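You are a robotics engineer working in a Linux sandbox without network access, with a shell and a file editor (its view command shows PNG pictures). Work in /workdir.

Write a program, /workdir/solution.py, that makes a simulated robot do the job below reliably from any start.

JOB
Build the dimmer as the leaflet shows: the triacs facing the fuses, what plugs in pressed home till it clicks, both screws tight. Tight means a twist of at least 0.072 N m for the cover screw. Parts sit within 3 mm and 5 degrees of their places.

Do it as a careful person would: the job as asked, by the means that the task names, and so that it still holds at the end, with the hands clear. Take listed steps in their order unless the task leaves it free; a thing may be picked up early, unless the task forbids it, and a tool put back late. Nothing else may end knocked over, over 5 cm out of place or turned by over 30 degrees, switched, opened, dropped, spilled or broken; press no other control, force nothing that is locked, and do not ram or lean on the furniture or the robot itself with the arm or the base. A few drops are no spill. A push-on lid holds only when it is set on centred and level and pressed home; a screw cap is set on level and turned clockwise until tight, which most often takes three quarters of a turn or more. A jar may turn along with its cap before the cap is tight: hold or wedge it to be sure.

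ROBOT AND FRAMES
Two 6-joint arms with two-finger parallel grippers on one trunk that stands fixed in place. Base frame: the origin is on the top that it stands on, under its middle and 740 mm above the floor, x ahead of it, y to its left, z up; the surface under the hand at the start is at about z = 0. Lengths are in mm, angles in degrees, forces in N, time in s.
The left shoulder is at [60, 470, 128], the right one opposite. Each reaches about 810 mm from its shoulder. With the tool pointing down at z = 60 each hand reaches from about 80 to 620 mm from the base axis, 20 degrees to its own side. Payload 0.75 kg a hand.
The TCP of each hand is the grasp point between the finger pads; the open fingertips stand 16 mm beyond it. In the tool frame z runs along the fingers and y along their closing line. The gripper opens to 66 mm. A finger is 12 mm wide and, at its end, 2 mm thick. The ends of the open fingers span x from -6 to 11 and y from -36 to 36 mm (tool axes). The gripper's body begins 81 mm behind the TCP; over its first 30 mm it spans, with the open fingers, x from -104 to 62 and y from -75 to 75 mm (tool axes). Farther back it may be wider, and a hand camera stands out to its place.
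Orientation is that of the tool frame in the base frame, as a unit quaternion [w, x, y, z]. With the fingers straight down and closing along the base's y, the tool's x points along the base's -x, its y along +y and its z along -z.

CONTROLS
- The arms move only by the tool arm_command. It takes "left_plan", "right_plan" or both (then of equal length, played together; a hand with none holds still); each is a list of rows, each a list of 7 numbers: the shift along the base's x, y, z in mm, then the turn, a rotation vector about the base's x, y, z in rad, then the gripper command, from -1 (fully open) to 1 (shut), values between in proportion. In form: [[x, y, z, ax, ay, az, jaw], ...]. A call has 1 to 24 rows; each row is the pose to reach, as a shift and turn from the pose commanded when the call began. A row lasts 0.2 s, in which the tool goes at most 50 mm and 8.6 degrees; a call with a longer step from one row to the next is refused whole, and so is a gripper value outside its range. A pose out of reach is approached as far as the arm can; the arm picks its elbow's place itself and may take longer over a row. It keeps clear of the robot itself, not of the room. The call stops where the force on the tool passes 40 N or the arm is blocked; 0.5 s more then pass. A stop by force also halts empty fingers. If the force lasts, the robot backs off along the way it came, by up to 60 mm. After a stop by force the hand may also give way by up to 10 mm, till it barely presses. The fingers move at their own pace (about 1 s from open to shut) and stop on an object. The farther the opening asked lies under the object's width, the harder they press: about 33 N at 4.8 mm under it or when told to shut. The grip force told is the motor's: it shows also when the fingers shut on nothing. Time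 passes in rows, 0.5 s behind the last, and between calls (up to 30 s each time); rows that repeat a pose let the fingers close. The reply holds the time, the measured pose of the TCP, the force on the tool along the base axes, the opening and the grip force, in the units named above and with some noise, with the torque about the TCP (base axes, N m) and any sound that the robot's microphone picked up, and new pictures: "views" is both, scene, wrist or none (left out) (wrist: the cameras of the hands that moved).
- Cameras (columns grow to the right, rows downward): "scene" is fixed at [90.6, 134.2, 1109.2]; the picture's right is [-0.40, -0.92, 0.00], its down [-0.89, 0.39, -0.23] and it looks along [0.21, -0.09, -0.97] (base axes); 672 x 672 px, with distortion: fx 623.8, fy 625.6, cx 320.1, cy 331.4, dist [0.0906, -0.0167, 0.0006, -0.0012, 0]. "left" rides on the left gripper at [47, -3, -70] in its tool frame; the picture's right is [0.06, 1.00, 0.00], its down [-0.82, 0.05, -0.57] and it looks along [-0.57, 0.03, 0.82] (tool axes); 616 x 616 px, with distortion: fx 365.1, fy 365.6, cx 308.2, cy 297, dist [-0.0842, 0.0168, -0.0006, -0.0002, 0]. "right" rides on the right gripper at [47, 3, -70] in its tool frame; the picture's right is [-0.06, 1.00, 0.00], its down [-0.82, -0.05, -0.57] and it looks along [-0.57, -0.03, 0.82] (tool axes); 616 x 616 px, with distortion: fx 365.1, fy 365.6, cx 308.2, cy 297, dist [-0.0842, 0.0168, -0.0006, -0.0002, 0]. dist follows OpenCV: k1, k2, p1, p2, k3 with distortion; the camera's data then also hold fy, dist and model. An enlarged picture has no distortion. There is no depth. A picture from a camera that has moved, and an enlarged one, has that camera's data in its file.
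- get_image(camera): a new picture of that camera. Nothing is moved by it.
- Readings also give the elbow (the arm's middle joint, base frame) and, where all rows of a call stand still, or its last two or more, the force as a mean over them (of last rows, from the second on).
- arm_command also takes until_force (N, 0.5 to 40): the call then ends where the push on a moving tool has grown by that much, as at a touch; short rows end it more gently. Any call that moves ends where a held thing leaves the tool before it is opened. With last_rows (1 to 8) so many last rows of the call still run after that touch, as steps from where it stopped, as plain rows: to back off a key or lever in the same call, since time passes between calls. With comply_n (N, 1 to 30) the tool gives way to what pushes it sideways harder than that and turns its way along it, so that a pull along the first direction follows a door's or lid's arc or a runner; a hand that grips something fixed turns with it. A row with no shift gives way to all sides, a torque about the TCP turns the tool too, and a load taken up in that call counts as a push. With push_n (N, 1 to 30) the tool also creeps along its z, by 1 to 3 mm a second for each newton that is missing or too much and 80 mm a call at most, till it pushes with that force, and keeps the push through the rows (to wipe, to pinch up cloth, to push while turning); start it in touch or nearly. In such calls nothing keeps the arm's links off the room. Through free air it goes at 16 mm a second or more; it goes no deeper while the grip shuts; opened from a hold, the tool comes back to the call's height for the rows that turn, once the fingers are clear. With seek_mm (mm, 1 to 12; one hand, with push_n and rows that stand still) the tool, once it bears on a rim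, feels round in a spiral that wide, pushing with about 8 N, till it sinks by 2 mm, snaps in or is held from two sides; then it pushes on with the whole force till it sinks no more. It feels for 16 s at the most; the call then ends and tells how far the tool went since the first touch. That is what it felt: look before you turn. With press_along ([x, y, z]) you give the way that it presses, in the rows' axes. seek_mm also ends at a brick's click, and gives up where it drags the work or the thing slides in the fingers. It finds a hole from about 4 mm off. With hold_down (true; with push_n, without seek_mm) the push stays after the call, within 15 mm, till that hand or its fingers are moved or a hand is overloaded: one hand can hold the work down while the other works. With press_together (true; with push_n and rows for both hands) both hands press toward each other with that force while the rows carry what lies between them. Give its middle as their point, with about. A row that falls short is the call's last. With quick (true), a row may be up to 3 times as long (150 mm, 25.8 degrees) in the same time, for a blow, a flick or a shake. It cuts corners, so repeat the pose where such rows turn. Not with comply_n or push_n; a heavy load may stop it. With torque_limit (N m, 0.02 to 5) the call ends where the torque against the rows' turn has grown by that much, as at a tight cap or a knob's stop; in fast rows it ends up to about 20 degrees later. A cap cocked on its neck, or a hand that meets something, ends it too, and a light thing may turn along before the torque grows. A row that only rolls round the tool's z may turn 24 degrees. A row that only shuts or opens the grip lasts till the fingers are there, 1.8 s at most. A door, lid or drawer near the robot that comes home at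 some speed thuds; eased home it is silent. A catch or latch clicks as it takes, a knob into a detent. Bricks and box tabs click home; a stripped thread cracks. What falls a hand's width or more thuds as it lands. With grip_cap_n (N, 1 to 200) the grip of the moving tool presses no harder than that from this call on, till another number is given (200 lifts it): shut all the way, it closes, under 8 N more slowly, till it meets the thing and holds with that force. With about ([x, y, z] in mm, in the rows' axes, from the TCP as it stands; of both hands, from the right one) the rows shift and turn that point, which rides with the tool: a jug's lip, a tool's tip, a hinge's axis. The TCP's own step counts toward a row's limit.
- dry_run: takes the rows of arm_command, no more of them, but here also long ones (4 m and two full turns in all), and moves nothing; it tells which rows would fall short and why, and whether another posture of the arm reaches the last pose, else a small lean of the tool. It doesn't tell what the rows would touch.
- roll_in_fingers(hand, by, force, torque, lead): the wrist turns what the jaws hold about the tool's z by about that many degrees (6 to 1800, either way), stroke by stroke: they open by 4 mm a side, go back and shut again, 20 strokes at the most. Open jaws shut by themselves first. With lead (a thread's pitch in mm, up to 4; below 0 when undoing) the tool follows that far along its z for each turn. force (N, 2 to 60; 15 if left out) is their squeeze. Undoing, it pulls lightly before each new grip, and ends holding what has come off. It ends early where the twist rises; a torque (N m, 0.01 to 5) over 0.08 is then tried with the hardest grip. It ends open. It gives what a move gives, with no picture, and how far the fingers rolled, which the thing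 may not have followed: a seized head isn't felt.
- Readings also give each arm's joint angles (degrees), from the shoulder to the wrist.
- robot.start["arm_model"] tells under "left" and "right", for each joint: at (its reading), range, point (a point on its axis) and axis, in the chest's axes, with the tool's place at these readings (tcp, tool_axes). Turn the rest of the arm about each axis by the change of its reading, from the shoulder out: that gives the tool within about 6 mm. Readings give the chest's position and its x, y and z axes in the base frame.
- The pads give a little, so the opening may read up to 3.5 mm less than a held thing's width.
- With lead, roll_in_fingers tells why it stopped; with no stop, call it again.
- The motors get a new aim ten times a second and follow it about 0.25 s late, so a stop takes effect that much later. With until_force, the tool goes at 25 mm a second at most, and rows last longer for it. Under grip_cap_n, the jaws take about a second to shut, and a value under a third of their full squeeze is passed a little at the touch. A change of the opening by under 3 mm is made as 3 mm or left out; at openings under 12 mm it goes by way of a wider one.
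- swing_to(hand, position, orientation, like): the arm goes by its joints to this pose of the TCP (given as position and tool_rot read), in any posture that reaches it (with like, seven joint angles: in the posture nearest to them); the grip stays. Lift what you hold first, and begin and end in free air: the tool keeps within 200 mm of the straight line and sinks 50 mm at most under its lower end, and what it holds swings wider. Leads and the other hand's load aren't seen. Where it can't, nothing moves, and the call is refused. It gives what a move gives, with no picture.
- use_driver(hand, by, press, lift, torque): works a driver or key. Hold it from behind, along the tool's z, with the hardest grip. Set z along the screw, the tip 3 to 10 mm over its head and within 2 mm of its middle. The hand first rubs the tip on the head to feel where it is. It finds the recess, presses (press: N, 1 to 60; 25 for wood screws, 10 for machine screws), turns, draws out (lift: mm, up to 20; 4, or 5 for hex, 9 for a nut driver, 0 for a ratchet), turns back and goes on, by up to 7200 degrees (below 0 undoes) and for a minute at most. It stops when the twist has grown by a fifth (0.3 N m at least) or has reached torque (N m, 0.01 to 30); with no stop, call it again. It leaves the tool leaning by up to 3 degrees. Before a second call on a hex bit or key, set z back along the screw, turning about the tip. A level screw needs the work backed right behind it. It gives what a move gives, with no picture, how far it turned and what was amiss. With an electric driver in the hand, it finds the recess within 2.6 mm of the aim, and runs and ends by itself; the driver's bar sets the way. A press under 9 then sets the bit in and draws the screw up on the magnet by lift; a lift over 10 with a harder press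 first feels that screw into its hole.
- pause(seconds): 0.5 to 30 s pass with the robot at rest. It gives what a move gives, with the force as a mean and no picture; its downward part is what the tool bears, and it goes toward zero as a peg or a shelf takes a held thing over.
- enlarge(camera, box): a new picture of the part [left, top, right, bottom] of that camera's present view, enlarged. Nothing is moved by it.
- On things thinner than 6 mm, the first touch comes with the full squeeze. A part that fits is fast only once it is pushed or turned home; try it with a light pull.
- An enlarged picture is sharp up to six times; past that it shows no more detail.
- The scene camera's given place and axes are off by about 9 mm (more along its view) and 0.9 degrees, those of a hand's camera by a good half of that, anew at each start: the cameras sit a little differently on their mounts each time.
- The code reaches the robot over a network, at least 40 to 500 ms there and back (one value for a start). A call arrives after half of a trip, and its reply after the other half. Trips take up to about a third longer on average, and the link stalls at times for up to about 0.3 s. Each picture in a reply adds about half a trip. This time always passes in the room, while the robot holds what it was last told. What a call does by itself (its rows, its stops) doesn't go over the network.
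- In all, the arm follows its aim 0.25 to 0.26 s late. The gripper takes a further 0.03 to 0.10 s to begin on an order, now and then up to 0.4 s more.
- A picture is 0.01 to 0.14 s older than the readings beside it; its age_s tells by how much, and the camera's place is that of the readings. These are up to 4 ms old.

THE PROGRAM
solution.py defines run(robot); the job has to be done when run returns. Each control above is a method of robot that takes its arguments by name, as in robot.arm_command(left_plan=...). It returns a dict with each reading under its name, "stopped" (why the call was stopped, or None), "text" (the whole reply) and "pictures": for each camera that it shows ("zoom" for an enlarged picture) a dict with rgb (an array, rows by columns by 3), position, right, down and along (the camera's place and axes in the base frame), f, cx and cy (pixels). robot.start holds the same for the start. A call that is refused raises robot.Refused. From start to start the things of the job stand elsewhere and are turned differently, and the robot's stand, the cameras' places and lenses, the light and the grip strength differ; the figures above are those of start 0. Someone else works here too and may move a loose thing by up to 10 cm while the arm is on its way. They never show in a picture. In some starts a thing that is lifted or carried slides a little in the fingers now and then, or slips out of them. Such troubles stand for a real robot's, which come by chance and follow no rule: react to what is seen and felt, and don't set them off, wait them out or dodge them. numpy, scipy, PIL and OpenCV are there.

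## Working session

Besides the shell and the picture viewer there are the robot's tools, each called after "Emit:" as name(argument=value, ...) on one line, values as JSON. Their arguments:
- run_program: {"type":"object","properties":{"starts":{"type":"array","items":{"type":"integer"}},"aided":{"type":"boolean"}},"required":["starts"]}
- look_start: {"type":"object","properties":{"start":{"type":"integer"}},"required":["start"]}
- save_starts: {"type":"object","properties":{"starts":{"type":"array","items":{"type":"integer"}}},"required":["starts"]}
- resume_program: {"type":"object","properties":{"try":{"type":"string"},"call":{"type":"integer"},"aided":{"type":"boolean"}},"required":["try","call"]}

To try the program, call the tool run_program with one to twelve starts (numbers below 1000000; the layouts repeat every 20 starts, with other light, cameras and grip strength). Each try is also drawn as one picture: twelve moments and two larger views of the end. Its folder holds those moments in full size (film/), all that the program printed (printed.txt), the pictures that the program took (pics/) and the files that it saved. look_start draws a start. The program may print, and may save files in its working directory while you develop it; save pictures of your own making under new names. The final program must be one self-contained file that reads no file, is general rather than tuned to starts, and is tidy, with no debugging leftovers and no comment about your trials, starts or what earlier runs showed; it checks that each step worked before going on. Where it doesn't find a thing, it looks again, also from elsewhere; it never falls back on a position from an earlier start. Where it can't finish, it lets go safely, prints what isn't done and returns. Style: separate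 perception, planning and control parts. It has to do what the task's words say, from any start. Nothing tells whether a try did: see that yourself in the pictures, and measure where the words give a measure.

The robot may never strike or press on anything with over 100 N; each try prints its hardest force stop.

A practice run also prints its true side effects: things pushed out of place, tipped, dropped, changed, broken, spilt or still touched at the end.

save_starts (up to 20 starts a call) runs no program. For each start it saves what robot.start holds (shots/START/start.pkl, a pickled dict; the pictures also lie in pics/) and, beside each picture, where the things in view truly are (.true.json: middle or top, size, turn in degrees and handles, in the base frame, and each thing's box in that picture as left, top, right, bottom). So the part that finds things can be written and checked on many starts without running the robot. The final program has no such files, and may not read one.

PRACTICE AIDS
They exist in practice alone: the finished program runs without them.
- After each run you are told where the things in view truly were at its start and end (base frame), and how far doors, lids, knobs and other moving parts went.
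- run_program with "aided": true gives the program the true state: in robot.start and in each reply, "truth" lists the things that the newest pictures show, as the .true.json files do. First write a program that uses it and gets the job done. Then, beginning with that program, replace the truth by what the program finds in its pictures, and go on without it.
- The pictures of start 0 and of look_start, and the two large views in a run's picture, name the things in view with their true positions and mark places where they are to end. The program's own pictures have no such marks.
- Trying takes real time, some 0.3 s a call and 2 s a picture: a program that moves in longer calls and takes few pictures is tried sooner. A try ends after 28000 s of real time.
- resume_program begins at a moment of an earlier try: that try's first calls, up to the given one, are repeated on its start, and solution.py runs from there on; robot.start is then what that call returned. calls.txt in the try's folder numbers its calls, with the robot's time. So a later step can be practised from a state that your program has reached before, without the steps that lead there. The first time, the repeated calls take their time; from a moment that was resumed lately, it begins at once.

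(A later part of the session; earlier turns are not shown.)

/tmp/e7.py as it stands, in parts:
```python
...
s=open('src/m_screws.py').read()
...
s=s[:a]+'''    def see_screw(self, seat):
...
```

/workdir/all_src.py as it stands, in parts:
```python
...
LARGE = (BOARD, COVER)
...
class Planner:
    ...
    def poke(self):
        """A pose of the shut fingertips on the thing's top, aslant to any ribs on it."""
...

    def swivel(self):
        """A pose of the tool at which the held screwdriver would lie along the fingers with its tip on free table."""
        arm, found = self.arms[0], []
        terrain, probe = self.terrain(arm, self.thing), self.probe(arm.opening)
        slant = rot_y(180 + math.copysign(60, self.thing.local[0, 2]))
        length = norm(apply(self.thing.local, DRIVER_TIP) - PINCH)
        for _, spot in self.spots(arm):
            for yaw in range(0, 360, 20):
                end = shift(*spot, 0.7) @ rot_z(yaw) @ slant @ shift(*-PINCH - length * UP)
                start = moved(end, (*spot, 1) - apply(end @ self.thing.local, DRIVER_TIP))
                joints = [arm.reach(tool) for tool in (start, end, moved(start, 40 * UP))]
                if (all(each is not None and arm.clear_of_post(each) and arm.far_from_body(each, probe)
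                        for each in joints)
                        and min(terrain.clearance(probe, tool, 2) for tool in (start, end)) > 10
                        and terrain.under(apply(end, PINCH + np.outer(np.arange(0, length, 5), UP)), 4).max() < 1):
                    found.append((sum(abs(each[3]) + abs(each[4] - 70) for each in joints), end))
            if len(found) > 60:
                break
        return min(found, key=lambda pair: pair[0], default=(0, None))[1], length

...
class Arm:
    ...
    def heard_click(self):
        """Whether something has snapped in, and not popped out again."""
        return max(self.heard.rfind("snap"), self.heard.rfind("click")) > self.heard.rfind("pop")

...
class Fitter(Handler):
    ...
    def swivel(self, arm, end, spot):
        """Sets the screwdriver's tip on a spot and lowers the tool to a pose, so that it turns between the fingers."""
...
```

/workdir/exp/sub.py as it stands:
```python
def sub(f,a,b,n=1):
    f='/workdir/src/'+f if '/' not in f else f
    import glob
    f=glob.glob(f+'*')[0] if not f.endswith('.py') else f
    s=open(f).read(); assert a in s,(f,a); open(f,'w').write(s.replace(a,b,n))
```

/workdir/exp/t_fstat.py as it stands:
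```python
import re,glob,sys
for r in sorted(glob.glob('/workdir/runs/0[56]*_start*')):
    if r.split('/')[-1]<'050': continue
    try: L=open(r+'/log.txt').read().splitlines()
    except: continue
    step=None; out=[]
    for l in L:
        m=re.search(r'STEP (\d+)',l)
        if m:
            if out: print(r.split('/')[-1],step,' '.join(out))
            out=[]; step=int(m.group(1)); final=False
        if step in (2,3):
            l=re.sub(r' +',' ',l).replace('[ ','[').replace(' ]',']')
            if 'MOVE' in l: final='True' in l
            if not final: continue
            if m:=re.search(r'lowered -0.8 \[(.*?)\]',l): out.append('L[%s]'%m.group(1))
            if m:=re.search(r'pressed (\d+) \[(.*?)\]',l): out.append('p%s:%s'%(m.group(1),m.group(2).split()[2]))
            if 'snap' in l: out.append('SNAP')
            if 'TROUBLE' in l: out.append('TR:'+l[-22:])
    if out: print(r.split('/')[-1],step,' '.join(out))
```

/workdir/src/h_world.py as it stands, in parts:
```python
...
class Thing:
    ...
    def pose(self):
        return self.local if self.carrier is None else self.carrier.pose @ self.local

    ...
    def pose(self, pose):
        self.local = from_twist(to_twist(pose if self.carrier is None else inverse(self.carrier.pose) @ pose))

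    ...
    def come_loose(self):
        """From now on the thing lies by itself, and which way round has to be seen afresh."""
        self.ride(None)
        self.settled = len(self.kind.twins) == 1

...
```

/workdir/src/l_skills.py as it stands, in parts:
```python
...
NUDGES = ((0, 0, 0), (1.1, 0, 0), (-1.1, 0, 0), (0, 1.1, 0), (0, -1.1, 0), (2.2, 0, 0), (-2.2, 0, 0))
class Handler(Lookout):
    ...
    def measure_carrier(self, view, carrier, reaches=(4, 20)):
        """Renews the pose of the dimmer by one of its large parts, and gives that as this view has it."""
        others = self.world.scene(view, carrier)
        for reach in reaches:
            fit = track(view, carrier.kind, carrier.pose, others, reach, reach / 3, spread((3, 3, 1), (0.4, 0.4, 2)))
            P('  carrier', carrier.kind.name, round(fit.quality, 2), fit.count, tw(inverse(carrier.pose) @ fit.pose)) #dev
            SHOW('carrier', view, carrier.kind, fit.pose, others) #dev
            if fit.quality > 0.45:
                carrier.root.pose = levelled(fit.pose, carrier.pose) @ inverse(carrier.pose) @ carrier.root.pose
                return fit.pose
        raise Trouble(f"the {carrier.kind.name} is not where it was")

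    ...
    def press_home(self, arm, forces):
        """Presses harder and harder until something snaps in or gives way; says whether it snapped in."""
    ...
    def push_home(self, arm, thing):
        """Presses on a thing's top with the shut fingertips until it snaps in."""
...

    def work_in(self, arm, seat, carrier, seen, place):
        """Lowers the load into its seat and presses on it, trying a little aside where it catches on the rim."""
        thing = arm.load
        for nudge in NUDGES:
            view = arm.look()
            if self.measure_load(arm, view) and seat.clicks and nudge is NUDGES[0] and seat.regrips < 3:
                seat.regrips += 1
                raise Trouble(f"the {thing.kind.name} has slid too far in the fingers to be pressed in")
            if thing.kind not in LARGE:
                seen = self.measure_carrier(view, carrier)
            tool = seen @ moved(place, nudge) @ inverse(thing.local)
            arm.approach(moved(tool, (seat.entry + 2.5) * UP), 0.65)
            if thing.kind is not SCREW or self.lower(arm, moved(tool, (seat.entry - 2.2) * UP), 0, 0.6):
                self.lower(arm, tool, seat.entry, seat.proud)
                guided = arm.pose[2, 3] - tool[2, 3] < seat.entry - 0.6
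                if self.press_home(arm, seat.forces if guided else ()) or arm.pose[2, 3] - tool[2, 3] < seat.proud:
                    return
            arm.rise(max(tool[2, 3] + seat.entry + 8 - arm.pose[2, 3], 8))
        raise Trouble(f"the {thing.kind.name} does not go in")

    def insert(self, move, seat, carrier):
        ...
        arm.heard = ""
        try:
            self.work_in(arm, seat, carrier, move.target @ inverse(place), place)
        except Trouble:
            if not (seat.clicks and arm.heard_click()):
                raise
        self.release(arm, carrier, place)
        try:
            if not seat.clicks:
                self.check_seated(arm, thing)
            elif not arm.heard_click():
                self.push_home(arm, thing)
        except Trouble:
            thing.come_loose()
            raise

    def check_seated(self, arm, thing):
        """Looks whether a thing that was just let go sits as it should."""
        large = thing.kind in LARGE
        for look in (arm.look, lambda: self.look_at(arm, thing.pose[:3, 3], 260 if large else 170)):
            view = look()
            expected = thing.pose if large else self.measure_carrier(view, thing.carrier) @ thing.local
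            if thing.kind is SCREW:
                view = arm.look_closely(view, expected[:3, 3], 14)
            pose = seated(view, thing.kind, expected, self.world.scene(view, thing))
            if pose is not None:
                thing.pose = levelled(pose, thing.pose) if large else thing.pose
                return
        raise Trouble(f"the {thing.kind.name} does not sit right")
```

View /tmp/a.png

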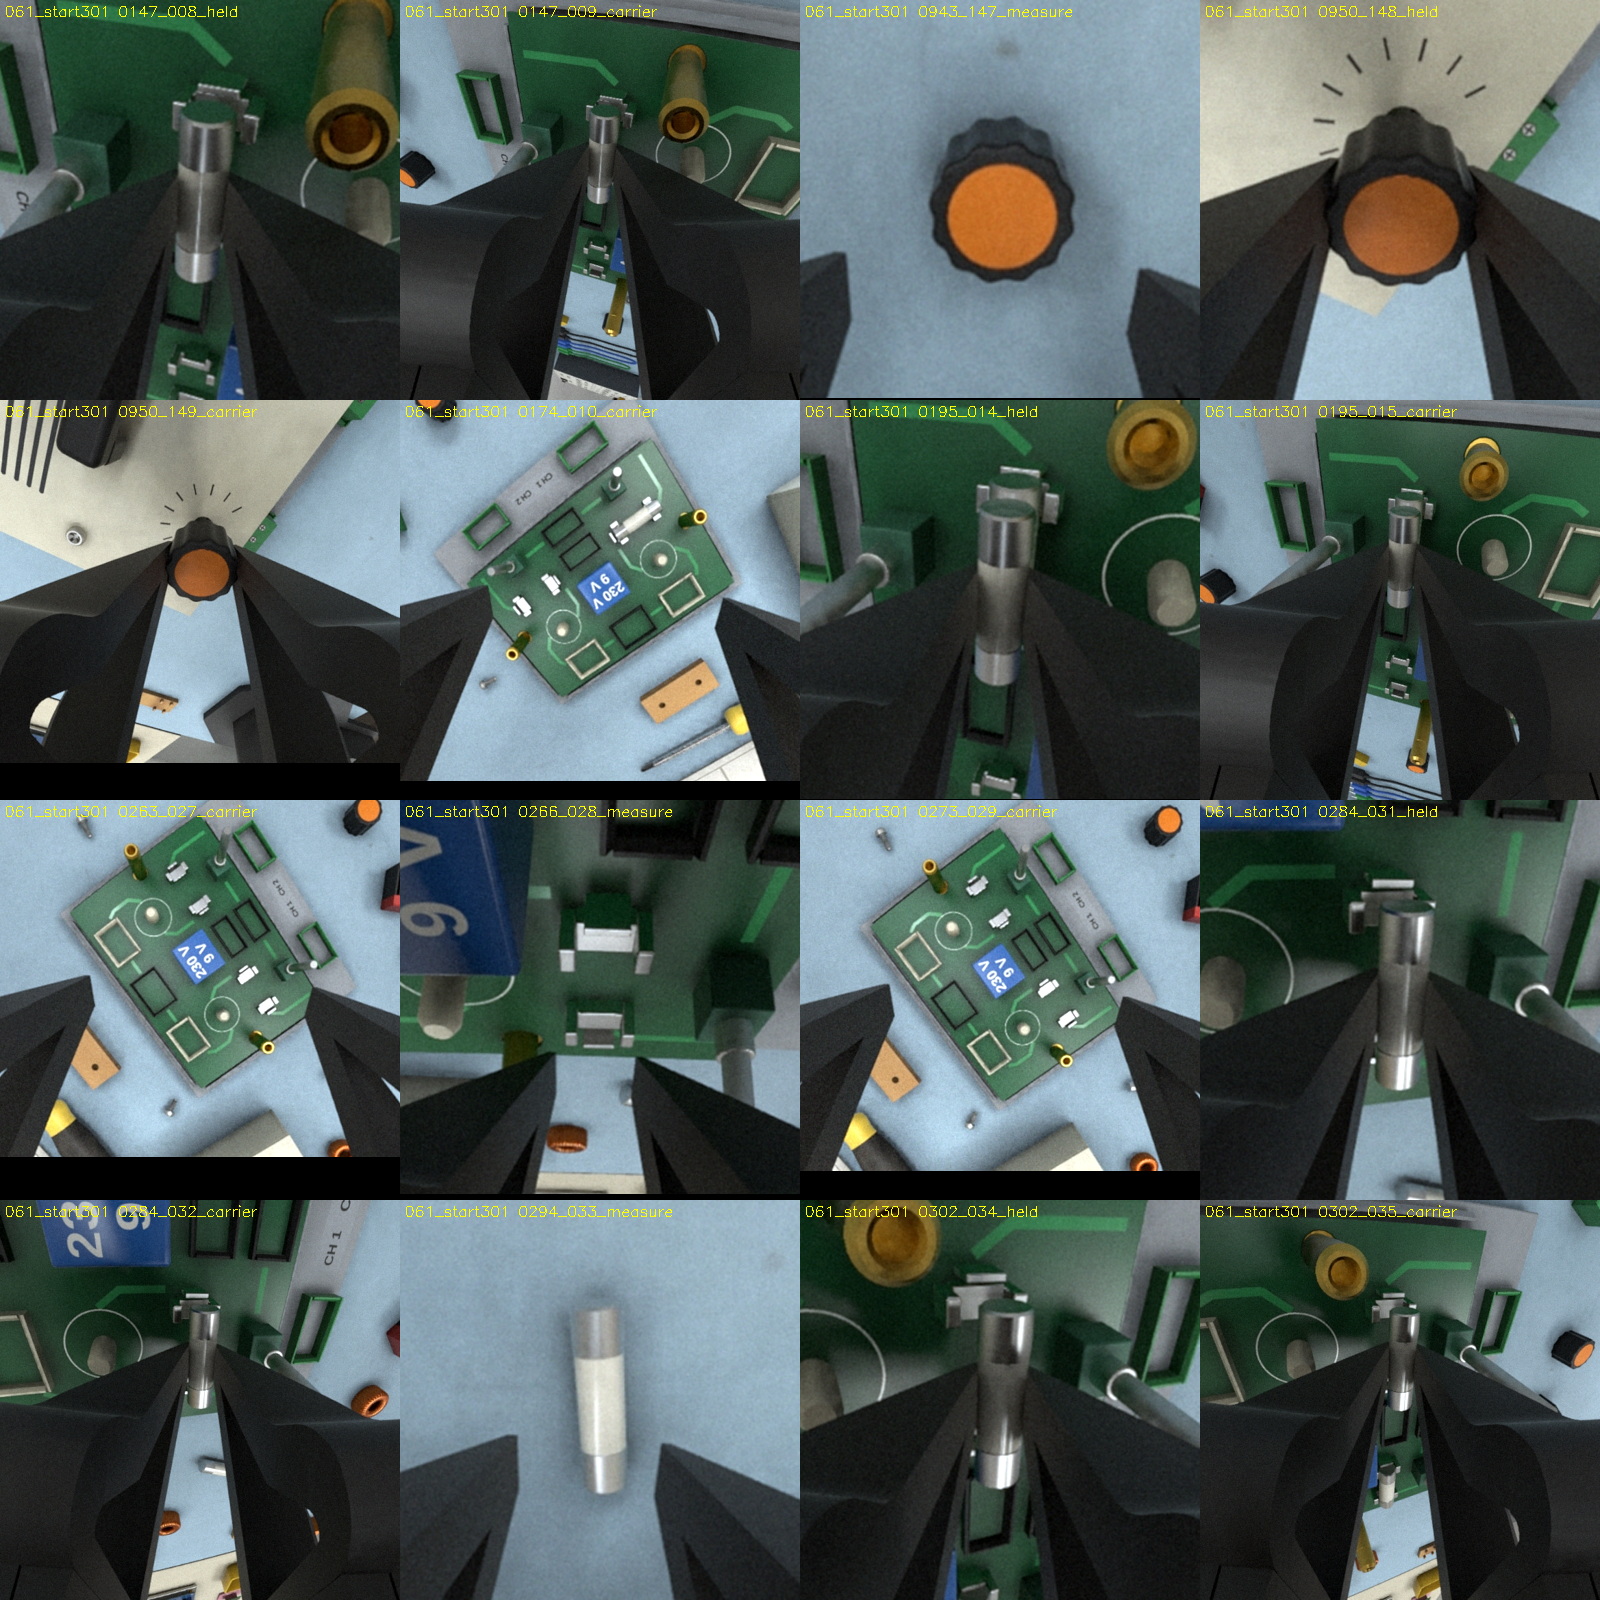

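```bash
cd /workdir && sed -e 's/if step in (2,3)/if step in (6,7,8,9,10,11,12,21,22)/' exp/t_fstat.py > exp/t_pstat.py && python3 exp/t_pstat.py | grep -E "p16|p26:[^ ]* L|TR:" | cut -c1-330; echo; ./lg 061_start315 | sed -n '/STEP 12 /,/STEP 13 /p'; ./lg 061_start310 | sed -n '/STEP 9 /,/STEP 11 /p'
```

```text
050_start101 9 L[-0.43 0.17 3.7] L[0.69 -0.19 5.71] L[-0.94 -0.56 2.75] L[0.31 0.32 6.25] L[0.4 -0.51 2.78] L[1.18 -0.65 5.89] L[1.25 -0.43 5.17] TR:e triac does not go in L[1.75 -0.95 0.96] L[-0.95 0.29 0.66] p12:-0.12 SNAP p20:-0.92
050_start103 10 L[-0.98 -0.21 3.49] L[0.25 0.08 6.69] L[-0.75 -0.64 3.62] L[-0.17 0.13 6.15] L[0.08 -0.19 2.92] L[1.18 -0.52 8.3] L[-0.77 -1.81 4.03] TR:e triac does not go in L[1.44 -0.09 3.53] L[-0.2 -0.2 0.7] p12:-0.21 SNAP p20:-1.02
052_start122 6 TR:or is not where it was TR:or is not where it was L[1.54 -0.15 1.84] p12:-0.55 p20:-0.95 p26:-1.15 L[-0.08 0.09 -0.92] p16:-3.37 p24:-3.55 p30:-3.77 p36:-3.85 TR:pacitor does not click L[-0.04 0.05 2.14] p12:-0.11 p20:-1.01 p26:-4.38 L[0.09 0.33 -0.07] p16:-3.7 p24:-3.82 p30:-4.02 p36:-4.12 TR:pacitor does not c
058_start148 10 L[0.38 0.52 4.06] p12:-0.2 p20:-0.29 p26:-0.48 L[-0.34 0.81 3.46] p12:-0.19 p20:-0.48 p26:-2.47 L[0.56 0.29 -0.16] p16:-16.01 p24:-23.07 p30:-27.9 p36:-27.9 TR:e triac does not click L[0.78 0.19 0.65] SNAP p12:-1.
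061_start310 9 TR:gers to be pressed in  L[1.64 -0.64 1.75] L[0.4 -0.39 0.3] p12:-0.2 SNAP p20:-1.19
061_start310 10 L[-0.81 -0.51 4.7] L[1.89 0.41 3.01] p12:0. p20:-0.4 p26:-2.41 L[-0.4 1.44 -1.72] TR: triac does not click  TR:c is not where it was  L[0.49 -1.26 0.75] p12:-0.3 SNAP p20:-1.2
061_start315 12 TR:gers to be pressed in  L[-0.08 -0.36 2.5] TR:e is not where it was  L[0.75 -0.1 -0.27] TR:e is not where it was  L[0.47 -1.28 1.4] L[0.04 -0.04 1.68] p12:-0.2 SNAP p20:-1.2

[473|1086] STEP 12 fit the terminal block real 970 cpu 73
[473|1086] MOVE right terminal block [392.3 -9.11 7.1] cost 16 lean 45 45 [140. 40. 10.5]
[477|1098] measure terminal block 0.65 107 0.91 [-0.04 -0.03 0.57] [10.62 9.9 0.]
[478|1098] twins [-95.6 -336.61]
[478|1098] MOVE right terminal block [402.92 0.79 7.1] cost 24 lean 45 45 [140. 40. 10.5]
[480|1103] measure terminal block 0.75 141 0.9 [-0.04 -0.01 -0.03] [0.14 -0.07 0.61]
[482|1108] at grasp [1.6 -0.05 -0.39 0.23 -0.02 -0.07] [0.6 0.4 2.4]
[483|1109] gripped 28.9 30 32.7
[487|1120] held terminal block 0.67 192 [0.17 -0.24 -0.39 -0.02 -0.55 -0.1] 28.9
[490|1127] lowered -0.8 [-0.66 -0.52 -0.17] [-0.6 -2.2 4.9]
[492|1131] MOVE left terminal block [140. 40. 10.5] cost 0 lean 0 0 True
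[497|1145] measure terminal block 0.79 141 0.91 [-0.06 -0.04 -0.63] [-11.03 -4.99 -0.88]
[498|1145] twins [10.94 -96.67]
[498|1145] MOVE left terminal block [128.97 35.01 10.5] cost 4 lean 10 10 True
[500|1149] measure terminal block 0.74 122 0.88 [0.07 0.01 0.04] [-0.27 -0.1 -0.78]
[502|1154] at grasp [0.81 0.05 0.29 -0.29 -0.01 0.12] [0.3 -1.7 2.2]
[503|1155] gripped 28.9 30 33.1
[507|1164] held terminal block 0.56 127 [-0.11 -0.33 5.14 0.64 10.75 0.31] 28.9
[507|1164] TROUBLE 12 fit the terminal block the terminal block has slid too far in the fingers to be pressed in 
[511|1173] lowered 15.0 [-0.63 -0.34 16.16] [0.5 -0.1 2.7]
[512|1175] lowered 7.0 [-0.44 -0.05 7.32] [-0.4 -0.3 1.3]
[513|1176] lowered -0.8 [-0.08 -0.36 2.5] [-0.8 2.6 8.3]
[519|1186] carrier board 0.66 598 [-0.37 0.27 0.52 0.1 0. -0.04]
[519|1186] MOVE left terminal block [128.69 34.92 10.5] cost 34 lean 10 10 True
[521|1190] measure terminal block 0.74 123 0.89 [0.03 0.03 0.27] [0.44 -1.02 -0.78]
[523|1195] at grasp [-0.13 1.95 -0.27 -0.1 -0.16 0.02] [-0.1 -0.7 2.6]
[524|1197] gripped 28.9 30 33.3
[528|1205] held terminal block 0.51 119 [0.56 -0.15 0.88 0.06 0.27 -0.16] 28.9
[528|1205] carrier base 0.42 234 [-0.15 -0.49 -0.87 -0.09 0.18 0.12]
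[528|1205] carrier base 0.4 222 [0.35 -0.71 0.34 -0.16 -0.03 0.04]
[528|1205] TROUBLE 12 fit the terminal block the base is not where it was 
[532|1215] lowered 15.0 [0.39 0.53 15.15] [0.4 -0.8 2.]
[533|1217] lowered 7.0 [0.77 -0.09 6.25] [-0.1 -1.2 3.4]
[534|1218] lowered -0.8 [0.75 -0.1 -0.27] [0. -1.9 2.2]
[540|1228] carrier board 0.66 598 [0.07 0.13 0.48 0.13 -0.02 -0.01]
[540|1228] MOVE left terminal block [129.13 33.9 10.5] cost 64 lean 10 10 True
[542|1233] measure terminal block 0.74 123 0.88 [0.09 0.04 -0.02] [2.05 -0.34 -0.96]
[544|1237] at grasp [0.09 2.4 0.29 -0.08 -0.17 -0.1] [0.2 -1.5 2.7]
[545|1239] gripped 28.9 30 33.5
[549|1247] held terminal block 0.53 125 [0.15 -0.13 0.6 0.12 0.09 -0.4] 28.9
[549|1247] carrier base 0.42 234 [0.44 -0.52 -0.2 -0.1 0.19 0.06]
[549|1247] carrier base 0.43 241 [0.28 -0.37 -0.73 -0.07 0.18 0.09]
[549|1247] TROUBLE 12 fit the terminal block the base is not where it was 
[553|1257] lowered 15.0 [0.3 -0.76 16.53] [-0.5 -0.1 2.5]
[554|1259] lowered 7.0 [0.4 -1.29 7.93] [0.9 -1.7 3.4]
[555|1260] lowered -0.8 [0.47 -1.28 1.4] [-0.2 -1.9 3.6]
[561|1270] carrier board 0.65 588 [-0.36 0.2 0.5 0.09 -0.05 0.02]
[561|1270] MOVE left terminal block [131.18 33.55 10.5] cost 90 lean 0 0 True
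[563|1275] measure terminal block 0.79 139 0.9 [-0.05 -0.01 -0.08] [1.89 -0.52 -1.16]
[565|1280] at grasp [-0.45 0.64 -1.16 -0.03 0.07 -0.04] [-0.7 -1.2 3.1]
[566|1281] gripped 28.9 30 32.7
[570|1289] held terminal block 0.49 117 [0.1 -0.12 0.42 0.39 -0.3 -0.02] 28.9
[570|1289] carrier base 0.55 255 [0.62 -0.75 -0.76 0.11 -0.03 -0.06]
[573|1296] lowered -0.8 [0.04 -0.04 1.68] [-1.4 0. 9.3]
[574|1298] pressed 12 [-0.08 -0.1 -0.2] [0.63 -3.55 15.75]
[575|1300] arm_command heard: snap
[575|1300] pressed 20 [-0.55 -0.09 -1.2] [-0.64 -1.01 20.18]
[578|1305] CHECKPOINT 578
[578|1305] STEP 13 fit the cover real 1153 cpu 83
[281|637] STEP 9 fit the triac real 585 cpu 45
[281|637] MOVE left triac [150.45 305.53 9.] cost 9 lean 20 20 [180. 200. 9.]
[283|647] measure triac 0.71 198 0.93 [0. -0.05 -0.11] [-0.06 -0.53 -0.14]
[284|647] twins [-27.05 -186.83]
[286|652] at grasp [0.15 0.41 -0.13 -0.41 -0.07 0.14] [0. -0.9 4.3]
[287|653] gripped 24.8 26 33.1
[292|666] held triac 0.69 297 [0.19 0.17 0.28 -0.22 -0.43 -0.11] 24.8
[295|673] lowered -0.8 [0.8 0.9 0.11] [-1.6 0.7 6.1]
[297|676] MOVE left triac [180. 200. 9.] cost 12 lean 35 55 [80. 140. 17.]
[300|686] measure triac 0.72 205 0.95 [-0.01 0.06 0.3] [0.78 0.32 -0.21]
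[301|686] twins [-13.72 -223.02]
[304|694] at grasp [0.86 1.36 -1.39 -0.1 -0.02 0.09] [0.8 0.2 2.5]
[305|695] gripped 24.8 26 33.2
[309|705] held triac 0.6 132 [-0.04 0.05 0.48 0.03 0.27 0.] 24.8
[311|709] lowered -0.8 [0.16 -0.85 -0.05] [-1.5 1.5 5.8]
[313|712] MOVE left triac [80. 140. 17.] cost 0 lean 0 0 True
[316|723] measure triac 0.67 199 0.83 [-0.04 0.08 -0.28] [1.4 -0.33 -0.03]
[317|723] twins [-32.63 -143.63]
[322|736] at grasp [0.26 -0.65 -0.17 -0.03 -0.05 0.06] [-0.4 -1.4 3.5]
[323|737] gripped 24.8 26 33.1
[328|750] held triac 0.55 185 [0.77 0.15 3.57 0.29 10.01 -0.32] 24.8
[328|750] TROUBLE 9 fit the triac the triac has slid too far in the fingers to be pressed in 
[333|764] lowered 15.0 [0.48 0.41 15.93] [-1.2 0.1 2.]
[334|766] lowered 7.0 [1.45 0.44 6.24] [0.4 -0.5 2.5]
[335|767] lowered -0.8 [1.64 -0.64 1.75] [0.1 2.7 13.]
[341|778] carrier board 0.75 674 [-0.85 0.74 0.39 0.17 0.01 0.28]
[341|778] MOVE left triac [81.4 139.67 17.] cost 0 lean 0 0 True
[344|785] measure triac 0.6 184 0.68 [-0.01 0.13 0.31] [1.13 -0.05 -0.16]
[347|792] at grasp [0.19 -0.91 -1.2 -0.15 -0.14 0.15] [-0.6 -0.7 2.9]
[348|794] gripped 24.8 26 32.9
[352|805] held triac 0.41 161 [-0.18 -0.05 0.14 0.81 0.2 0.07] 24.8
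[352|805] carrier board 0.7 634 [-0.3 0.86 0.56 -0.12 0.02 -0.04]
[357|817] lowered -0.8 [0.4 -0.39 0.3] [-0.4 -0.2 9.1]
[358|819] pressed 12 [-0. -0. -0.2] [-1.57 -0.08 15.12]
[359|820] arm_command heard: snap
[359|820] pressed 20 [-0.21 0.2 -1.19] [4.35 -3.37 23.54]
[362|826] CHECKPOINT 362
[362|826] STEP 10 fit the triac real 728 cpu 55
[362|826] MOVE left triac [251.79 483.51 9.] cost 12 lean 0 0 [180. 200. 9.]
[366|841] measure triac 0.39 189 0.38 [0.05 -0. -7.13] [-30.4 -25.66 -0.55]
[366|841] TROUBLE 10 fit the triac the triac is not where it was 
[373|852] carrier board 0.64 576 [0.88 -0.26 0.49 0.12 -0.06 -0.47]
[373|852] MOVE left triac [205.28 461.11 9.] cost 34 lean 20 20 [180. 200. 9.]
[375|862] measure triac 0.84 270 0.94 [-0.02 -0.11 0.37] [-0.63 -0.7 -0.6]
[376|862] twins [308. -52.3]
[379|870] at grasp [-0.06 -0.05 -0.82 0.25 0.05 -0.18] [0.8 -0.3 3.8]
[380|871] gripped 32.9 34 33.2
[383|878] held triac 0.52 231 [0.01 0.04 0.39 0.21 2.42 -0.36] 32.9
[385|883] lowered -0.8 [0.4 -0.1 0.24] [0.4 1.1 5.2]
[387|886] MOVE left triac [180. 200. 9.] cost 11 lean 35 55 [160. 200. 17.]
[390|894] measure triac 0.69 192 0.96 [-0.02 0.01 -0.07] [2.54 -2.78 0.08]
[391|894] twins [-44.41 -309.05]
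[393|899] at grasp [0.94 0.27 0.49 -0.12 0.15 0.3] [1.8 -0.9 2.5]
[394|900] gripped 24.8 26 33.1
[398|910] held triac 0.6 136 [0.2 0.09 0.34 -0.03 0.06 0.15] 24.8
[400|914] lowered -0.8 [-0.17 0.28 -0.28] [-1.2 -0.8 3.4]
[402|918] MOVE left triac [160. 200. 17.] cost 0 lean 0 0 True
[405|928] measure triac 0.67 196 0.85 [-0.05 0.09 -0.31] [0.57 1.26 -0.55]
[406|928] twins [-39.21 -202.12]
[409|936] at grasp [-0.38 -0.37 -0.78 0.35 -0.17 0.1] [0.2 -0.4 3.7]
[410|937] gripped 24.8 26 32.8
[414|949] held triac 0.38 138 [0.7 0.06 0.38 0.36 1.95 -0.04] 24.8
[414|949] carrier board 0.64 400 [0.34 -0.33 -0.2 -0.26 -0.16 0.02]
[416|954] lowered -0.8 [-0.81 -0.51 4.7] [-5.9 4.6 13.6]
[419|958] held triac 0.55 186 [0.09 0.07 3.94 0.17 8.31 -0.04] 24.8
[419|958] carrier board 0.63 390 [0.51 0.25 -0.04 0.01 -0.04 0.34]
[421|963] lowered -0.8 [1.89 0.41 3.01] [-0.4 0.4 13.8]
[422|965] pressed 12 [-0.1 -0. 0.] [-2.65 2.45 14.82]
[423|967] pressed 20 [-0.2 0.1 -0.4] [-0.2 -0.36 24.25]
[424|968] pressed 26 [-2.2 0.12 -2.41] [-4.01 1.93 24.69]
[433|989] lowered 7.0 [-0.17 0.01 6.37] [1.3 -1.1 2.6]
[434|990] lowered -0.8 [-0.4 1.44 -1.72] [1.6 -2.1 2.9]
[435|992] TROUBLE 10 fit the triac the triac does not click 
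[442|1003] carrier board 0.68 612 [-0.37 -0. 0.45 0.02 -0.08 -0.03]
[442|1003] MOVE left triac [417.33 167.83 33.59] cost 0 lean 0 0 True
[444|1008] measure triac 0.31 92 0.68 [0. -0.01 -7.09] [-11.21 -1.28 -0.55]
[444|1008] TROUBLE 10 fit the triac the triac is not where it was 
[451|1019] carrier board 0.64 573 [0.08 0.63 0.84 0.14 -0.18 0.08]
[451|1019] MOVE left triac [409.57 167.35 25.59] cost 86 lean 0 0 [180. 200. 9.]
[454|1032] measure triac 0.4 136 0.82 [-0.01 -0. -3.56] [0.28 0.87 0.26]
[455|1032] twins [-450.77 -610.76]
[458|1040] at grasp [-0.54 0.52 -2.61 0.17 -0.25 -0.03] [0.3 -1.1 2.3]
[459|1042] gripped 25.4 26 33.2
[464|1053] lowered -0.8 [-0.83 0.65 -0.24] [-1. 1.4 7.]
[466|1056] MOVE left triac [180. 200. 9.] cost 11 lean 35 55 [160. 200. 17.]
[468|1062] measure triac 0.86 238 0.95 [-0.04 0. 8.29] [-3.15 0.39 -0.1]
[469|1062] twins [212.84 -112.32]
[474|1076] at grasp [0.96 -0.2 0.46 0.18 0.15 -0.18] [-0.3 -1.4 2.3]
[475|1077] gripped 24.8 26 33.1
[479|1088] held triac 0.56 123 [-0.21 0.09 0.45 0.12 -0.04 -0.04] 24.8
[481|1092] lowered -0.8 [0.24 -0.62 -0.31] [-2.7 0.9 4.8]
[483|1095] MOVE left triac [160. 200. 17.] cost 0 lean 0 0 True
[486|1102] measure triac 0.58 186 0.67 [-0.02 0.11 -0.22] [0.8 -0.6 -0.16]
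[487|1102] twins [50.42 -265.61]
[489|1107] at grasp [0.31 0.55 0.65 -0.25 0.04 -0.04] [-0.1 -1.1 3.2]
[490|1108] gripped 24.8 26 32.8
[494|1120] held triac 0.43 173 [-0.1 -0.03 0.39 0.77 0.22 -0.23] 24.8
[494|1120] carrier board 0.57 491 [-1.11 -0.59 0.46 -0.13 -0.12 0.17]
[499|1133] lowered -0.8 [0.49 -1.26 0.75] [0.3 -0.6 7.8]
[500|1135] pressed 12 [0.1 0. -0.3] [1.54 -1.83 15.73]
[501|1136] arm_command heard: snap
[501|1136] pressed 20 [-0.1 0.1 -1.2] [1.66 -1.63 23.93]
[504|1142] CHECKPOINT 504
[504|1142] STEP 11 fit the terminal block real 1018 cpu 79
```

```bash
cd /workdir && grep -B1 -E "pressed (16|24|30|36) " runs/0*/log.txt | grep -c snap; grep -B1 -E "pressed (16|24|30|36) " runs/0*/log.txt | grep snap | cut -c1-60 | head -20; cat > exp/t_cq.py <<'EOF'
import re,glob,collections,numpy as np
q=collections.defaultdict(list)
for r in sorted(glob.glob('/workdir/runs/0[56]*_start*')):
    try: L=open(r+'/log.txt').read()
    except: continue
    for m in re.finditer(r'(carrier|held|measure) ([a-z ]+?) (0\.\d+) (\d+)',L):
        q[m.group(1),m.group(2)].append((float(m.group(3)),r[-12:]))
for k,v in sorted(q.items()):
    v.sort(); a=np.array([x for x,_ in v])
    print(k,len(v),np.percentile(a,[5,25,50]).round(2),[x for x,r in v if not r.endswith('061_start302')][:16])
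EOF
./py exp/t_cq.py; grep -n "regrips\|push_home\|poke" src/*.py
```

```text
0
('carrier', 'base') 257 [0.55 0.62 0.73] [0.4, 0.4, 0.42, 0.42, 0.43, 0.48, 0.5, 0.52, 0.53, 0.53, 0.54, 0.55, 0.55, 0.55, 0.55, 0.55]
('carrier', 'board') 646 [0.39 0.65 0.71] [0.37, 0.38, 0.39, 0.4, 0.43, 0.47, 0.52, 0.52, 0.53, 0.53, 0.54, 0.54, 0.55, 0.55, 0.55, 0.55]
('carrier', 'cover') 1437 [0.66 0.84 0.91] [0.56, 0.56, 0.59, 0.59, 0.6, 0.6, 0.61, 0.62, 0.62, 0.62, 0.62, 0.63, 0.63, 0.63, 0.63, 0.63]
('held', 'board') 68 [0.56 0.69 0.72] [0.14, 0.15, 0.4, 0.53, 0.62, 0.62, 0.64, 0.66, 0.66, 0.66, 0.67, 0.67, 0.67, 0.68, 0.69, 0.69]
('held', 'capacitor') 217 [0.56 0.67 0.73] [0.5, 0.5, 0.51, 0.51, 0.53, 0.53, 0.53, 0.53, 0.54, 0.54, 0.55, 0.56, 0.57, 0.57, 0.57, 0.58]
('held', 'choke') 90 [0.41 0.48 0.53] [0.27, 0.27, 0.38, 0.4, 0.41, 0.41, 0.42, 0.42, 0.43, 0.45, 0.45, 0.45, 0.46, 0.46, 0.46, 0.47]
('held', 'cover') 125 [0.76 0.86 0.88] [0.13, 0.24, 0.72, 0.74, 0.75, 0.76, 0.76, 0.76, 0.76, 0.78, 0.81, 0.82, 0.82, 0.83, 0.83, 0.83]
('held', 'fuse') 135 [0.42 0.57 0.64] [0.31, 0.34, 0.4, 0.41, 0.41, 0.41, 0.42, 0.45, 0.47, 0.47, 0.49, 0.5, 0.5, 0.5, 0.52, 0.53]
('held', 'knob') 83 [0.68 0.7  0.72] [0.66, 0.66, 0.67, 0.68, 0.68, 0.68, 0.68, 0.68, 0.69, 0.69, 0.69, 0.69, 0.69, 0.69, 0.69, 0.7]
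('held', 'relay') 117 [0.66 0.74 0.81] [0.52, 0.53, 0.6, 0.62, 0.62, 0.65, 0.66, 0.7, 0.71, 0.71, 0.71, 0.71, 0.71, 0.72, 0.72, 0.72]
('held', 'screw') 423 [0.4  0.81 0.91] [0.26, 0.26, 0.26, 0.27, 0.28, 0.29, 0.3, 0.31, 0.32, 0.32, 0.33, 0.34, 0.34, 0.35, 0.36, 0.36]
('held', 'screwdriver') 137 [0.8  0.82 0.84] [0.74, 0.78, 0.78, 0.78, 0.78, 0.78, 0.79, 0.8, 0.8, 0.8, 0.8, 0.8, 0.8, 0.8, 0.8, 0.81]
('held', 'terminal block') 203 [0.49 0.57 0.61] [0.36, 0.41, 0.43, 0.43, 0.43, 0.44, 0.44, 0.46, 0.48, 0.48, 0.49, 0.49, 0.49, 0.49, 0.5, 0.51]
('held', 'triac') 234 [0.39 0.48 0.53] [0.35, 0.37, 0.37, 0.37, 0.37, 0.38, 0.38, 0.38, 0.38, 0.38, 0.38, 0.38, 0.4, 0.4, 0.4, 0.4]
('measure', 'board') 75 [0.68 0.74 0.78] [0.04, 0.38, 0.4, 0.67, 0.69, 0.7, 0.71, 0.72, 0.72, 0.73, 0.73, 0.74, 0.74, 0.74, 0.74, 0.74]
('measure', 'capacitor') 247 [0.46 0.76 0.87] [0.0, 0.0, 0.0, 0.15, 0.3, 0.31, 0.33, 0.33, 0.34, 0.36, 0.37, 0.41, 0.42, 0.56, 0.56, 0.57]
('measure', 'choke') 62 [0.21 0.85 0.94] [0.0, 0.14, 0.15, 0.21, 0.23, 0.25, 0.62, 0.66, 0.66, 0.7, 0.73, 0.78, 0.79, 0.82, 0.84, 0.85]
('measure', 'cover') 68 [0.71 0.89 0.9 ] [0.28, 0.31, 0.46, 0.63, 0.86, 0.86, 0.87, 0.87, 0.88, 0.88, 0.88, 0.88, 0.88, 0.89, 0.89, 0.89]
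('measure', 'fuse') 150 [0.34 0.6  0.68] [0.0, 0.23, 0.26, 0.31, 0.31, 0.34, 0.34, 0.35, 0.36, 0.38, 0.39, 0.4, 0.44, 0.45, 0.46, 0.47]
('measure', 'fuse holder') 13 [0.69 0.75 0.77] [0.68, 0.69, 0.73, 0.75, 0.75, 0.75, 0.77, 0.77, 0.77, 0.78, 0.78, 0.79, 0.81]
('measure', 'knob') 78 [0.72 0.76 0.8 ] [0.7, 0.7, 0.71, 0.72, 0.72, 0.73, 0.73, 0.74, 0.74, 0.74, 0.75, 0.75, 0.75, 0.75, 0.75, 0.75]
('measure', 'relay') 140 [0.57 0.74 0.82] [0.0, 0.44, 0.51, 0.55, 0.55, 0.56, 0.57, 0.57, 0.58, 0.59, 0.59, 0.6, 0.6, 0.63, 0.63, 0.63]
('measure', 'screw') 309 [0.16 0.44 0.53] [0.0, 0.0, 0.07, 0.08, 0.08, 0.1, 0.11, 0.13, 0.13, 0.13, 0.15, 0.15, 0.15, 0.16, 0.16, 0.16]
('measure', 'screwdriver') 45 [0.52 0.57 0.6 ] [0.51, 0.52, 0.52, 0.53, 0.53, 0.54, 0.54, 0.54, 0.55, 0.56, 0.56, 0.57, 0.57, 0.57, 0.57, 0.57]
('measure', 'terminal block') 209 [0.67 0.77 0.82] [0.29, 0.36, 0.43, 0.52, 0.63, 0.64, 0.65, 0.65, 0.66, 0.66, 0.66, 0.69, 0.69, 0.69, 0.7, 0.7]
('measure', 'triac') 233 [0.47 0.6  0.65] [0.0, 0.24, 0.31, 0.39, 0.4, 0.44, 0.44, 0.45, 0.46, 0.46, 0.47, 0.47, 0.47, 0.47, 0.47, 0.48]
src/c_models.py:200:    thing: what is in it; regrips: how often that was taken afresh; height: how far a screw has still to go down.
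src/c_models.py:207:        self.thing, self.regrips, self.height = None, 0, STANDING
src/i_planning.py:340:    def poke(self):
src/l_skills.py:164:    def push_home(self, arm, thing):
src/l_skills.py:166:        tool = Planner(self.world, (arm,), thing).poke()
src/l_skills.py:182:            if self.measure_load(arm, view) and seat.clicks and nudge is NUDGES[0] and seat.regrips < 3:
src/l_skills.py:183:                seat.regrips += 1
src/l_skills.py:223:                self.push_home(arm, thing)
```

```bash
cd /workdir && cat > exp/ch62.py <<'EOF'
import re
from sub import sub
def cut(prefix, start, end):
    import glob
    f=glob.glob('/workdir/src/'+prefix+'*.py')[0]; s=open(f).read()
    i=s.index(start); j=s.index(end,i); open(f,'w').write(s[:i]+s[j:])
cut('l_', '    def push_home(', '    def work_in(')
cut('i_', '    def poke(', '    def swivel(')
sub('l_', '''        """Lowers the load into its seat and presses on it, trying a little aside where it catches on the rim."""''',
 '''        """Lowers the load into its seat and presses it till it clicks, if it is to; tries a little aside if need be."""''')
sub('l_', '''seat.clicks and nudge is NUDGES[0] and seat.regrips < 3:''', '''seat.clicks and seat.regrips < 4:''')
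sub('l_', '''                if self.press_home(arm, seat.forces if guided else ()) or arm.pose[2, 3] - tool[2, 3] < seat.proud:
                    return
''', '''                clicked = self.press_home(arm, seat.forces if guided else ())
                if clicked or not seat.clicks and arm.pose[2, 3] - tool[2, 3] < seat.proud:
                    return
''')
sub('l_', '''        try:
            if not seat.clicks:
                self.check_seated(arm, thing)
            elif not arm.heard_click():
                self.push_home(arm, thing)
        except Trouble:
            thing.come_loose()
            raise
''', '''        if not seat.clicks:
            self.check_seated(arm, thing)
''')
sub('l_', '''        """Looks whether a thing that was just let go sits as it should."""
        large = thing.kind in LARGE
''', '''        """Looks whether a thing that was just let go sits as it should."""
        large = thing.kind in LARGE
''')
sub('l_', 'if fit.quality > 0.45:', 'if fit.quality > 0.35:')
EOF
./py exp/ch62.py; grep -n "check_seated" src/*.py; sed -n '/def work_in/,$p' src/l_skills.py; cat src/h_world.py
```

```text
src/l_skills.py:208:            self.check_seated(arm, thing)
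src/l_skills.py:210:    def check_seated(self, arm, thing):
    def work_in(self, arm, seat, carrier, seen, place):
        """Lowers the load into its seat and presses it till it clicks, if it is to; tries a little aside if need be."""
        thing = arm.load
        for nudge in NUDGES:
            view = arm.look()
            if self.measure_load(arm, view) and seat.clicks and seat.regrips < 4:
                seat.regrips += 1
                raise Trouble(f"the {thing.kind.name} has slid too far in the fingers to be pressed in")
            if thing.kind not in LARGE:
                seen = self.measure_carrier(view, carrier)
            tool = seen @ moved(place, nudge) @ inverse(thing.local)
            arm.approach(moved(tool, (seat.entry + 2.5) * UP), 0.65)
            if thing.kind is not SCREW or self.lower(arm, moved(tool, (seat.entry - 2.2) * UP), 0, 0.6):
                self.lower(arm, tool, seat.entry, seat.proud)
                guided = arm.pose[2, 3] - tool[2, 3] < seat.entry - 0.6
                clicked = self.press_home(arm, seat.forces if guided else ())
                if clicked or not seat.clicks and arm.pose[2, 3] - tool[2, 3] < seat.proud:
                    return
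            arm.rise(max(tool[2, 3] + seat.entry + 8 - arm.pose[2, 3], 8))
        raise Trouble(f"the {thing.kind.name} does not go in")

    def insert(self, move, seat, carrier):
        """Brings the load into its seat, lets go of it there and makes sure that it is home."""
        arm, thing = move.arm, move.arm.load
        place = min((seat.pose @ alike for alike in thing.kind.symmetries),
                    key=lambda place: gap(carrier.pose @ place, move.target)[1])
        tool = move.target @ inverse(thing.local)
        if thing.kind is COVER:
            self.hover(arm, moved(tool, 76 * UP))
            self.measure_load(arm, arm.look())
            tool = move.target @ inverse(thing.local)
            arm.approach(moved(tool, 72 * UP), 1.5)
            if not self.lower(arm, moved(tool, (seat.entry + 7) * UP), 40, 3):
                raise Trouble("the cover is caught on something")
        else:
            self.hover(arm, moved(tool, (seat.entry + 8) * UP))
        arm.heard = ""
        try:
            self.work_in(arm, seat, carrier, move.target @ inverse(place), place)
        except Trouble:
            if not (seat.clicks and arm.heard_click()):
                raise
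        self.release(arm, carrier, place)
        if not seat.clicks:
            self.check_seated(arm, thing)

    def check_seated(self, arm, thing):
        """Looks whether a thing that was just let go sits as it should."""
        large = thing.kind in LARGE
        for look in (arm.look, lambda: self.look_at(arm, thing.pose[:3, 3], 260 if large else 170)):
            view = look()
            expected = thing.pose if large else self.measure_carrier(view, thing.carrier) @ thing.local
            if thing.kind is SCREW:
                view = arm.look_closely(view, expected[:3, 3], 14)
            pose = seated(view, thing.kind, expected, self.world.scene(view, thing))
            if pose is not None:
                thing.pose = levelled(pose, thing.pose) if large else thing.pose
                return
        raise Trouble(f"the {thing.kind.name} does not sit right")

# ======================================================================================
# Perception, part 4: what is known to be on the table
# ======================================================================================

STOCK = {BASE: 1, BOARD: 1, COVER: 1, HOLDER: 1, BLOCK: 1, DRIVER: 1,
         FUSE: 2, CHOKE: 2, CAPACITOR: 2, RELAY: 1, TRIAC: 2, TERMINAL: 2, SCREW: 2, KNOB: 2}
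GRID_CORNER, GRID_SIZE, CELL = np.array([-200, -720]), np.array([1000, 1480]), 4


class Thing:
    """A thing and its pose; one that is held or fitted rides on its carrier."""

    def __init__(self, kind, pose):
        self.kind, self.carrier, self.local = kind, None, pose
        self.settled = len(kind.twins) == 1

    @property
    def pose(self):
        return self.local if self.carrier is None else self.carrier.pose @ self.local

    @pose.setter
    def pose(self, pose):
        self.local = from_twist(to_twist(pose if self.carrier is None else inverse(self.carrier.pose) @ pose))

    @property
    def root(self):
        """The lowest of the things that this one is fitted to."""
        return self.carrier.root if isinstance(self.carrier, Thing) else self

    def ride(self, carrier):
        pose, self.carrier = self.pose, carrier
        self.pose = pose

    def come_loose(self):
        """From now on the thing lies by itself, and which way round has to be seen afresh."""
        self.ride(None)
        self.settled = len(self.kind.twins) == 1

    def overlaps(self, other):
        """Whether a good part of this thing lies inside another."""
        points = apply(inverse(other.pose) @ self.pose, 0.85 * self.kind.skin[::len(self.kind.skin) // 60 + 1])
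        inside = [(points @ solid.planes[:, :3].T + solid.planes[:, 3] < 0).all(1) for solid in other.kind.solids]
        apart = (self.pose - other.pose)[:3, 3] * (1, 1, self.kind is not other.kind)
        return np.any(inside, axis=0).mean() > 0.15 or norm(apart) < 6


class World:
    """The things recognised so far, and the cells of the table that are known to bear nothing else.

    mirages: things that a close look did not bear out; tried: the grasps already tried for the present step.
    """

    def __init__(self):
        self.things, self.mirages, self.tried = [], [], []
        self.bare = np.zeros(GRID_SIZE // CELL, bool)

    def all_of(self, kind):
        return [thing for thing in self.things if thing.kind is kind]

    def loose(self, kind):
        return [thing for thing in self.all_of(kind) if thing.carrier is None]

    def topmost(self):
        """The uppermost large part of the dimmer as it stands."""
        return next(thing for kind in (COVER, BOARD, BASE) for thing in self.all_of(kind) if thing.root.kind is BASE)

    def missing(self, kind):
        return max(STOCK[kind] - len(self.all_of(kind)), 0)

    def doubt(self, thing):
        self.things.remove(thing)
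        self.mirages.append(thing)

    def scene(self, view, *left_out):
        """What a view should show, apart from some things."""
        return [(thing.kind.solids, thing.pose) for thing in self.things if thing not in left_out] + view.fingers

    def sights(self, views, *left_out):
        return [(view, self.scene(view, *left_out)) for view in views]

    def discover(self, views, usual=True):
        """Looks in balanced views for what is missing: large things first, as small ones may lie on them."""
        for kinds in ((BOARD, COVER, HOLDER, BLOCK, DRIVER), (FUSE, CHOKE, CAPACITOR, RELAY, TRIAC, TERMINAL, KNOB),
                      (SCREW,)):
            found = [(score, Thing(kind, pose)) for kind in filter(self.missing, kinds)
                     for score, pose in detect(self.sights(views), kind, usual)]
            for score, thing in sorted(found, key=lambda pair: -pair[0]):
                P('  cand', thing.kind.name, round(score, 2), thing.pose[:3, 3], self.missing(thing.kind), any(map(thing.overlaps, self.things))) #dev
                doubts = sum(other.kind is thing.kind and gap(other.pose, thing.pose)[0] < 8 for other in self.mirages)
                mistaken = [screw for screw in self.loose(SCREW) if thing.kind is not SCREW and screw.overlaps(thing)]
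                others = [other for other in self.things if other not in mistaken]
                if score > 0.42 and doubts < 2 and self.missing(thing.kind) and not any(map(thing.overlaps, others)):
                    self.things = [*others, thing]

    def take_stock(self, views, unusual=True):
        """Drops the loose things that balanced views show to be gone, and looks for whatever is missing."""
        for thing in [thing for thing in self.things if thing.carrier is None and thing.kind is not BASE]:
            sights = self.sights(views, thing)
            if (any(exposure(view, thing.kind, thing.pose, others) > 0.8 for view, others in sights)
                    and evidence(sights, thing.kind, thing.pose) < 0.2):
                P('  gone', thing.kind.name, thing.pose[:3, 3]) #dev
                self.things.remove(thing)
        for usual in (True, False)[:1 + unusual]:
            self.discover(views, usual)
        for view in views:
            self.note_bare(view)

    def note_bare(self, view):
        """Marks the cells at which a balanced view shows the table or a known thing."""
        cells = np.dstack([*(np.indices(self.bare.shape) + 0.5) * CELL + GRID_CORNER[:, None, None], 0.0 * self.bare])
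        eye, pixels = view.pose[:3, 3], view.project(cells)
        distance = np.linalg.norm(cells - eye, axis=-1)
        seen = view.contains(pixels, 2) & (eye[2] > 0.7 * distance) & (apply(inverse(view.pose), cells)[..., 2] > 0)
        self.bare |= seen & (mismatch(sample(view.rgb, pixels), TABLE, 0.45) < 0.13)
        seen &= ~self.bare
        scene = self.scene(view)
        owner = cast(eye, (cells[seen] - eye) / distance[seen][:, None], scene)[3]
        self.bare[seen] = (owner >= 0) & (owner < len(scene) - len(view.fingers))

    def strange_heights(self):
        """How high whatever else there is may rise, judged by its breadth; one value a mm."""
        strange = cv2.morphologyEx(np.uint8(~self.bare), cv2.MORPH_OPEN, np.ones((2, 2), np.uint8))
        strange = cv2.morphologyEx(strange, cv2.MORPH_CLOSE, np.ones((5, 5), np.uint8))
        inside = np.minimum(cv2.distanceTransform(strange, cv2.DIST_L2, 3), 100) * CELL
        heights = np.where(inside > 0, np.minimum(6 + 1.5 * inside, 100), 0)
        return np.kron(heights, np.ones((CELL, CELL))).astype(np.float32)
```

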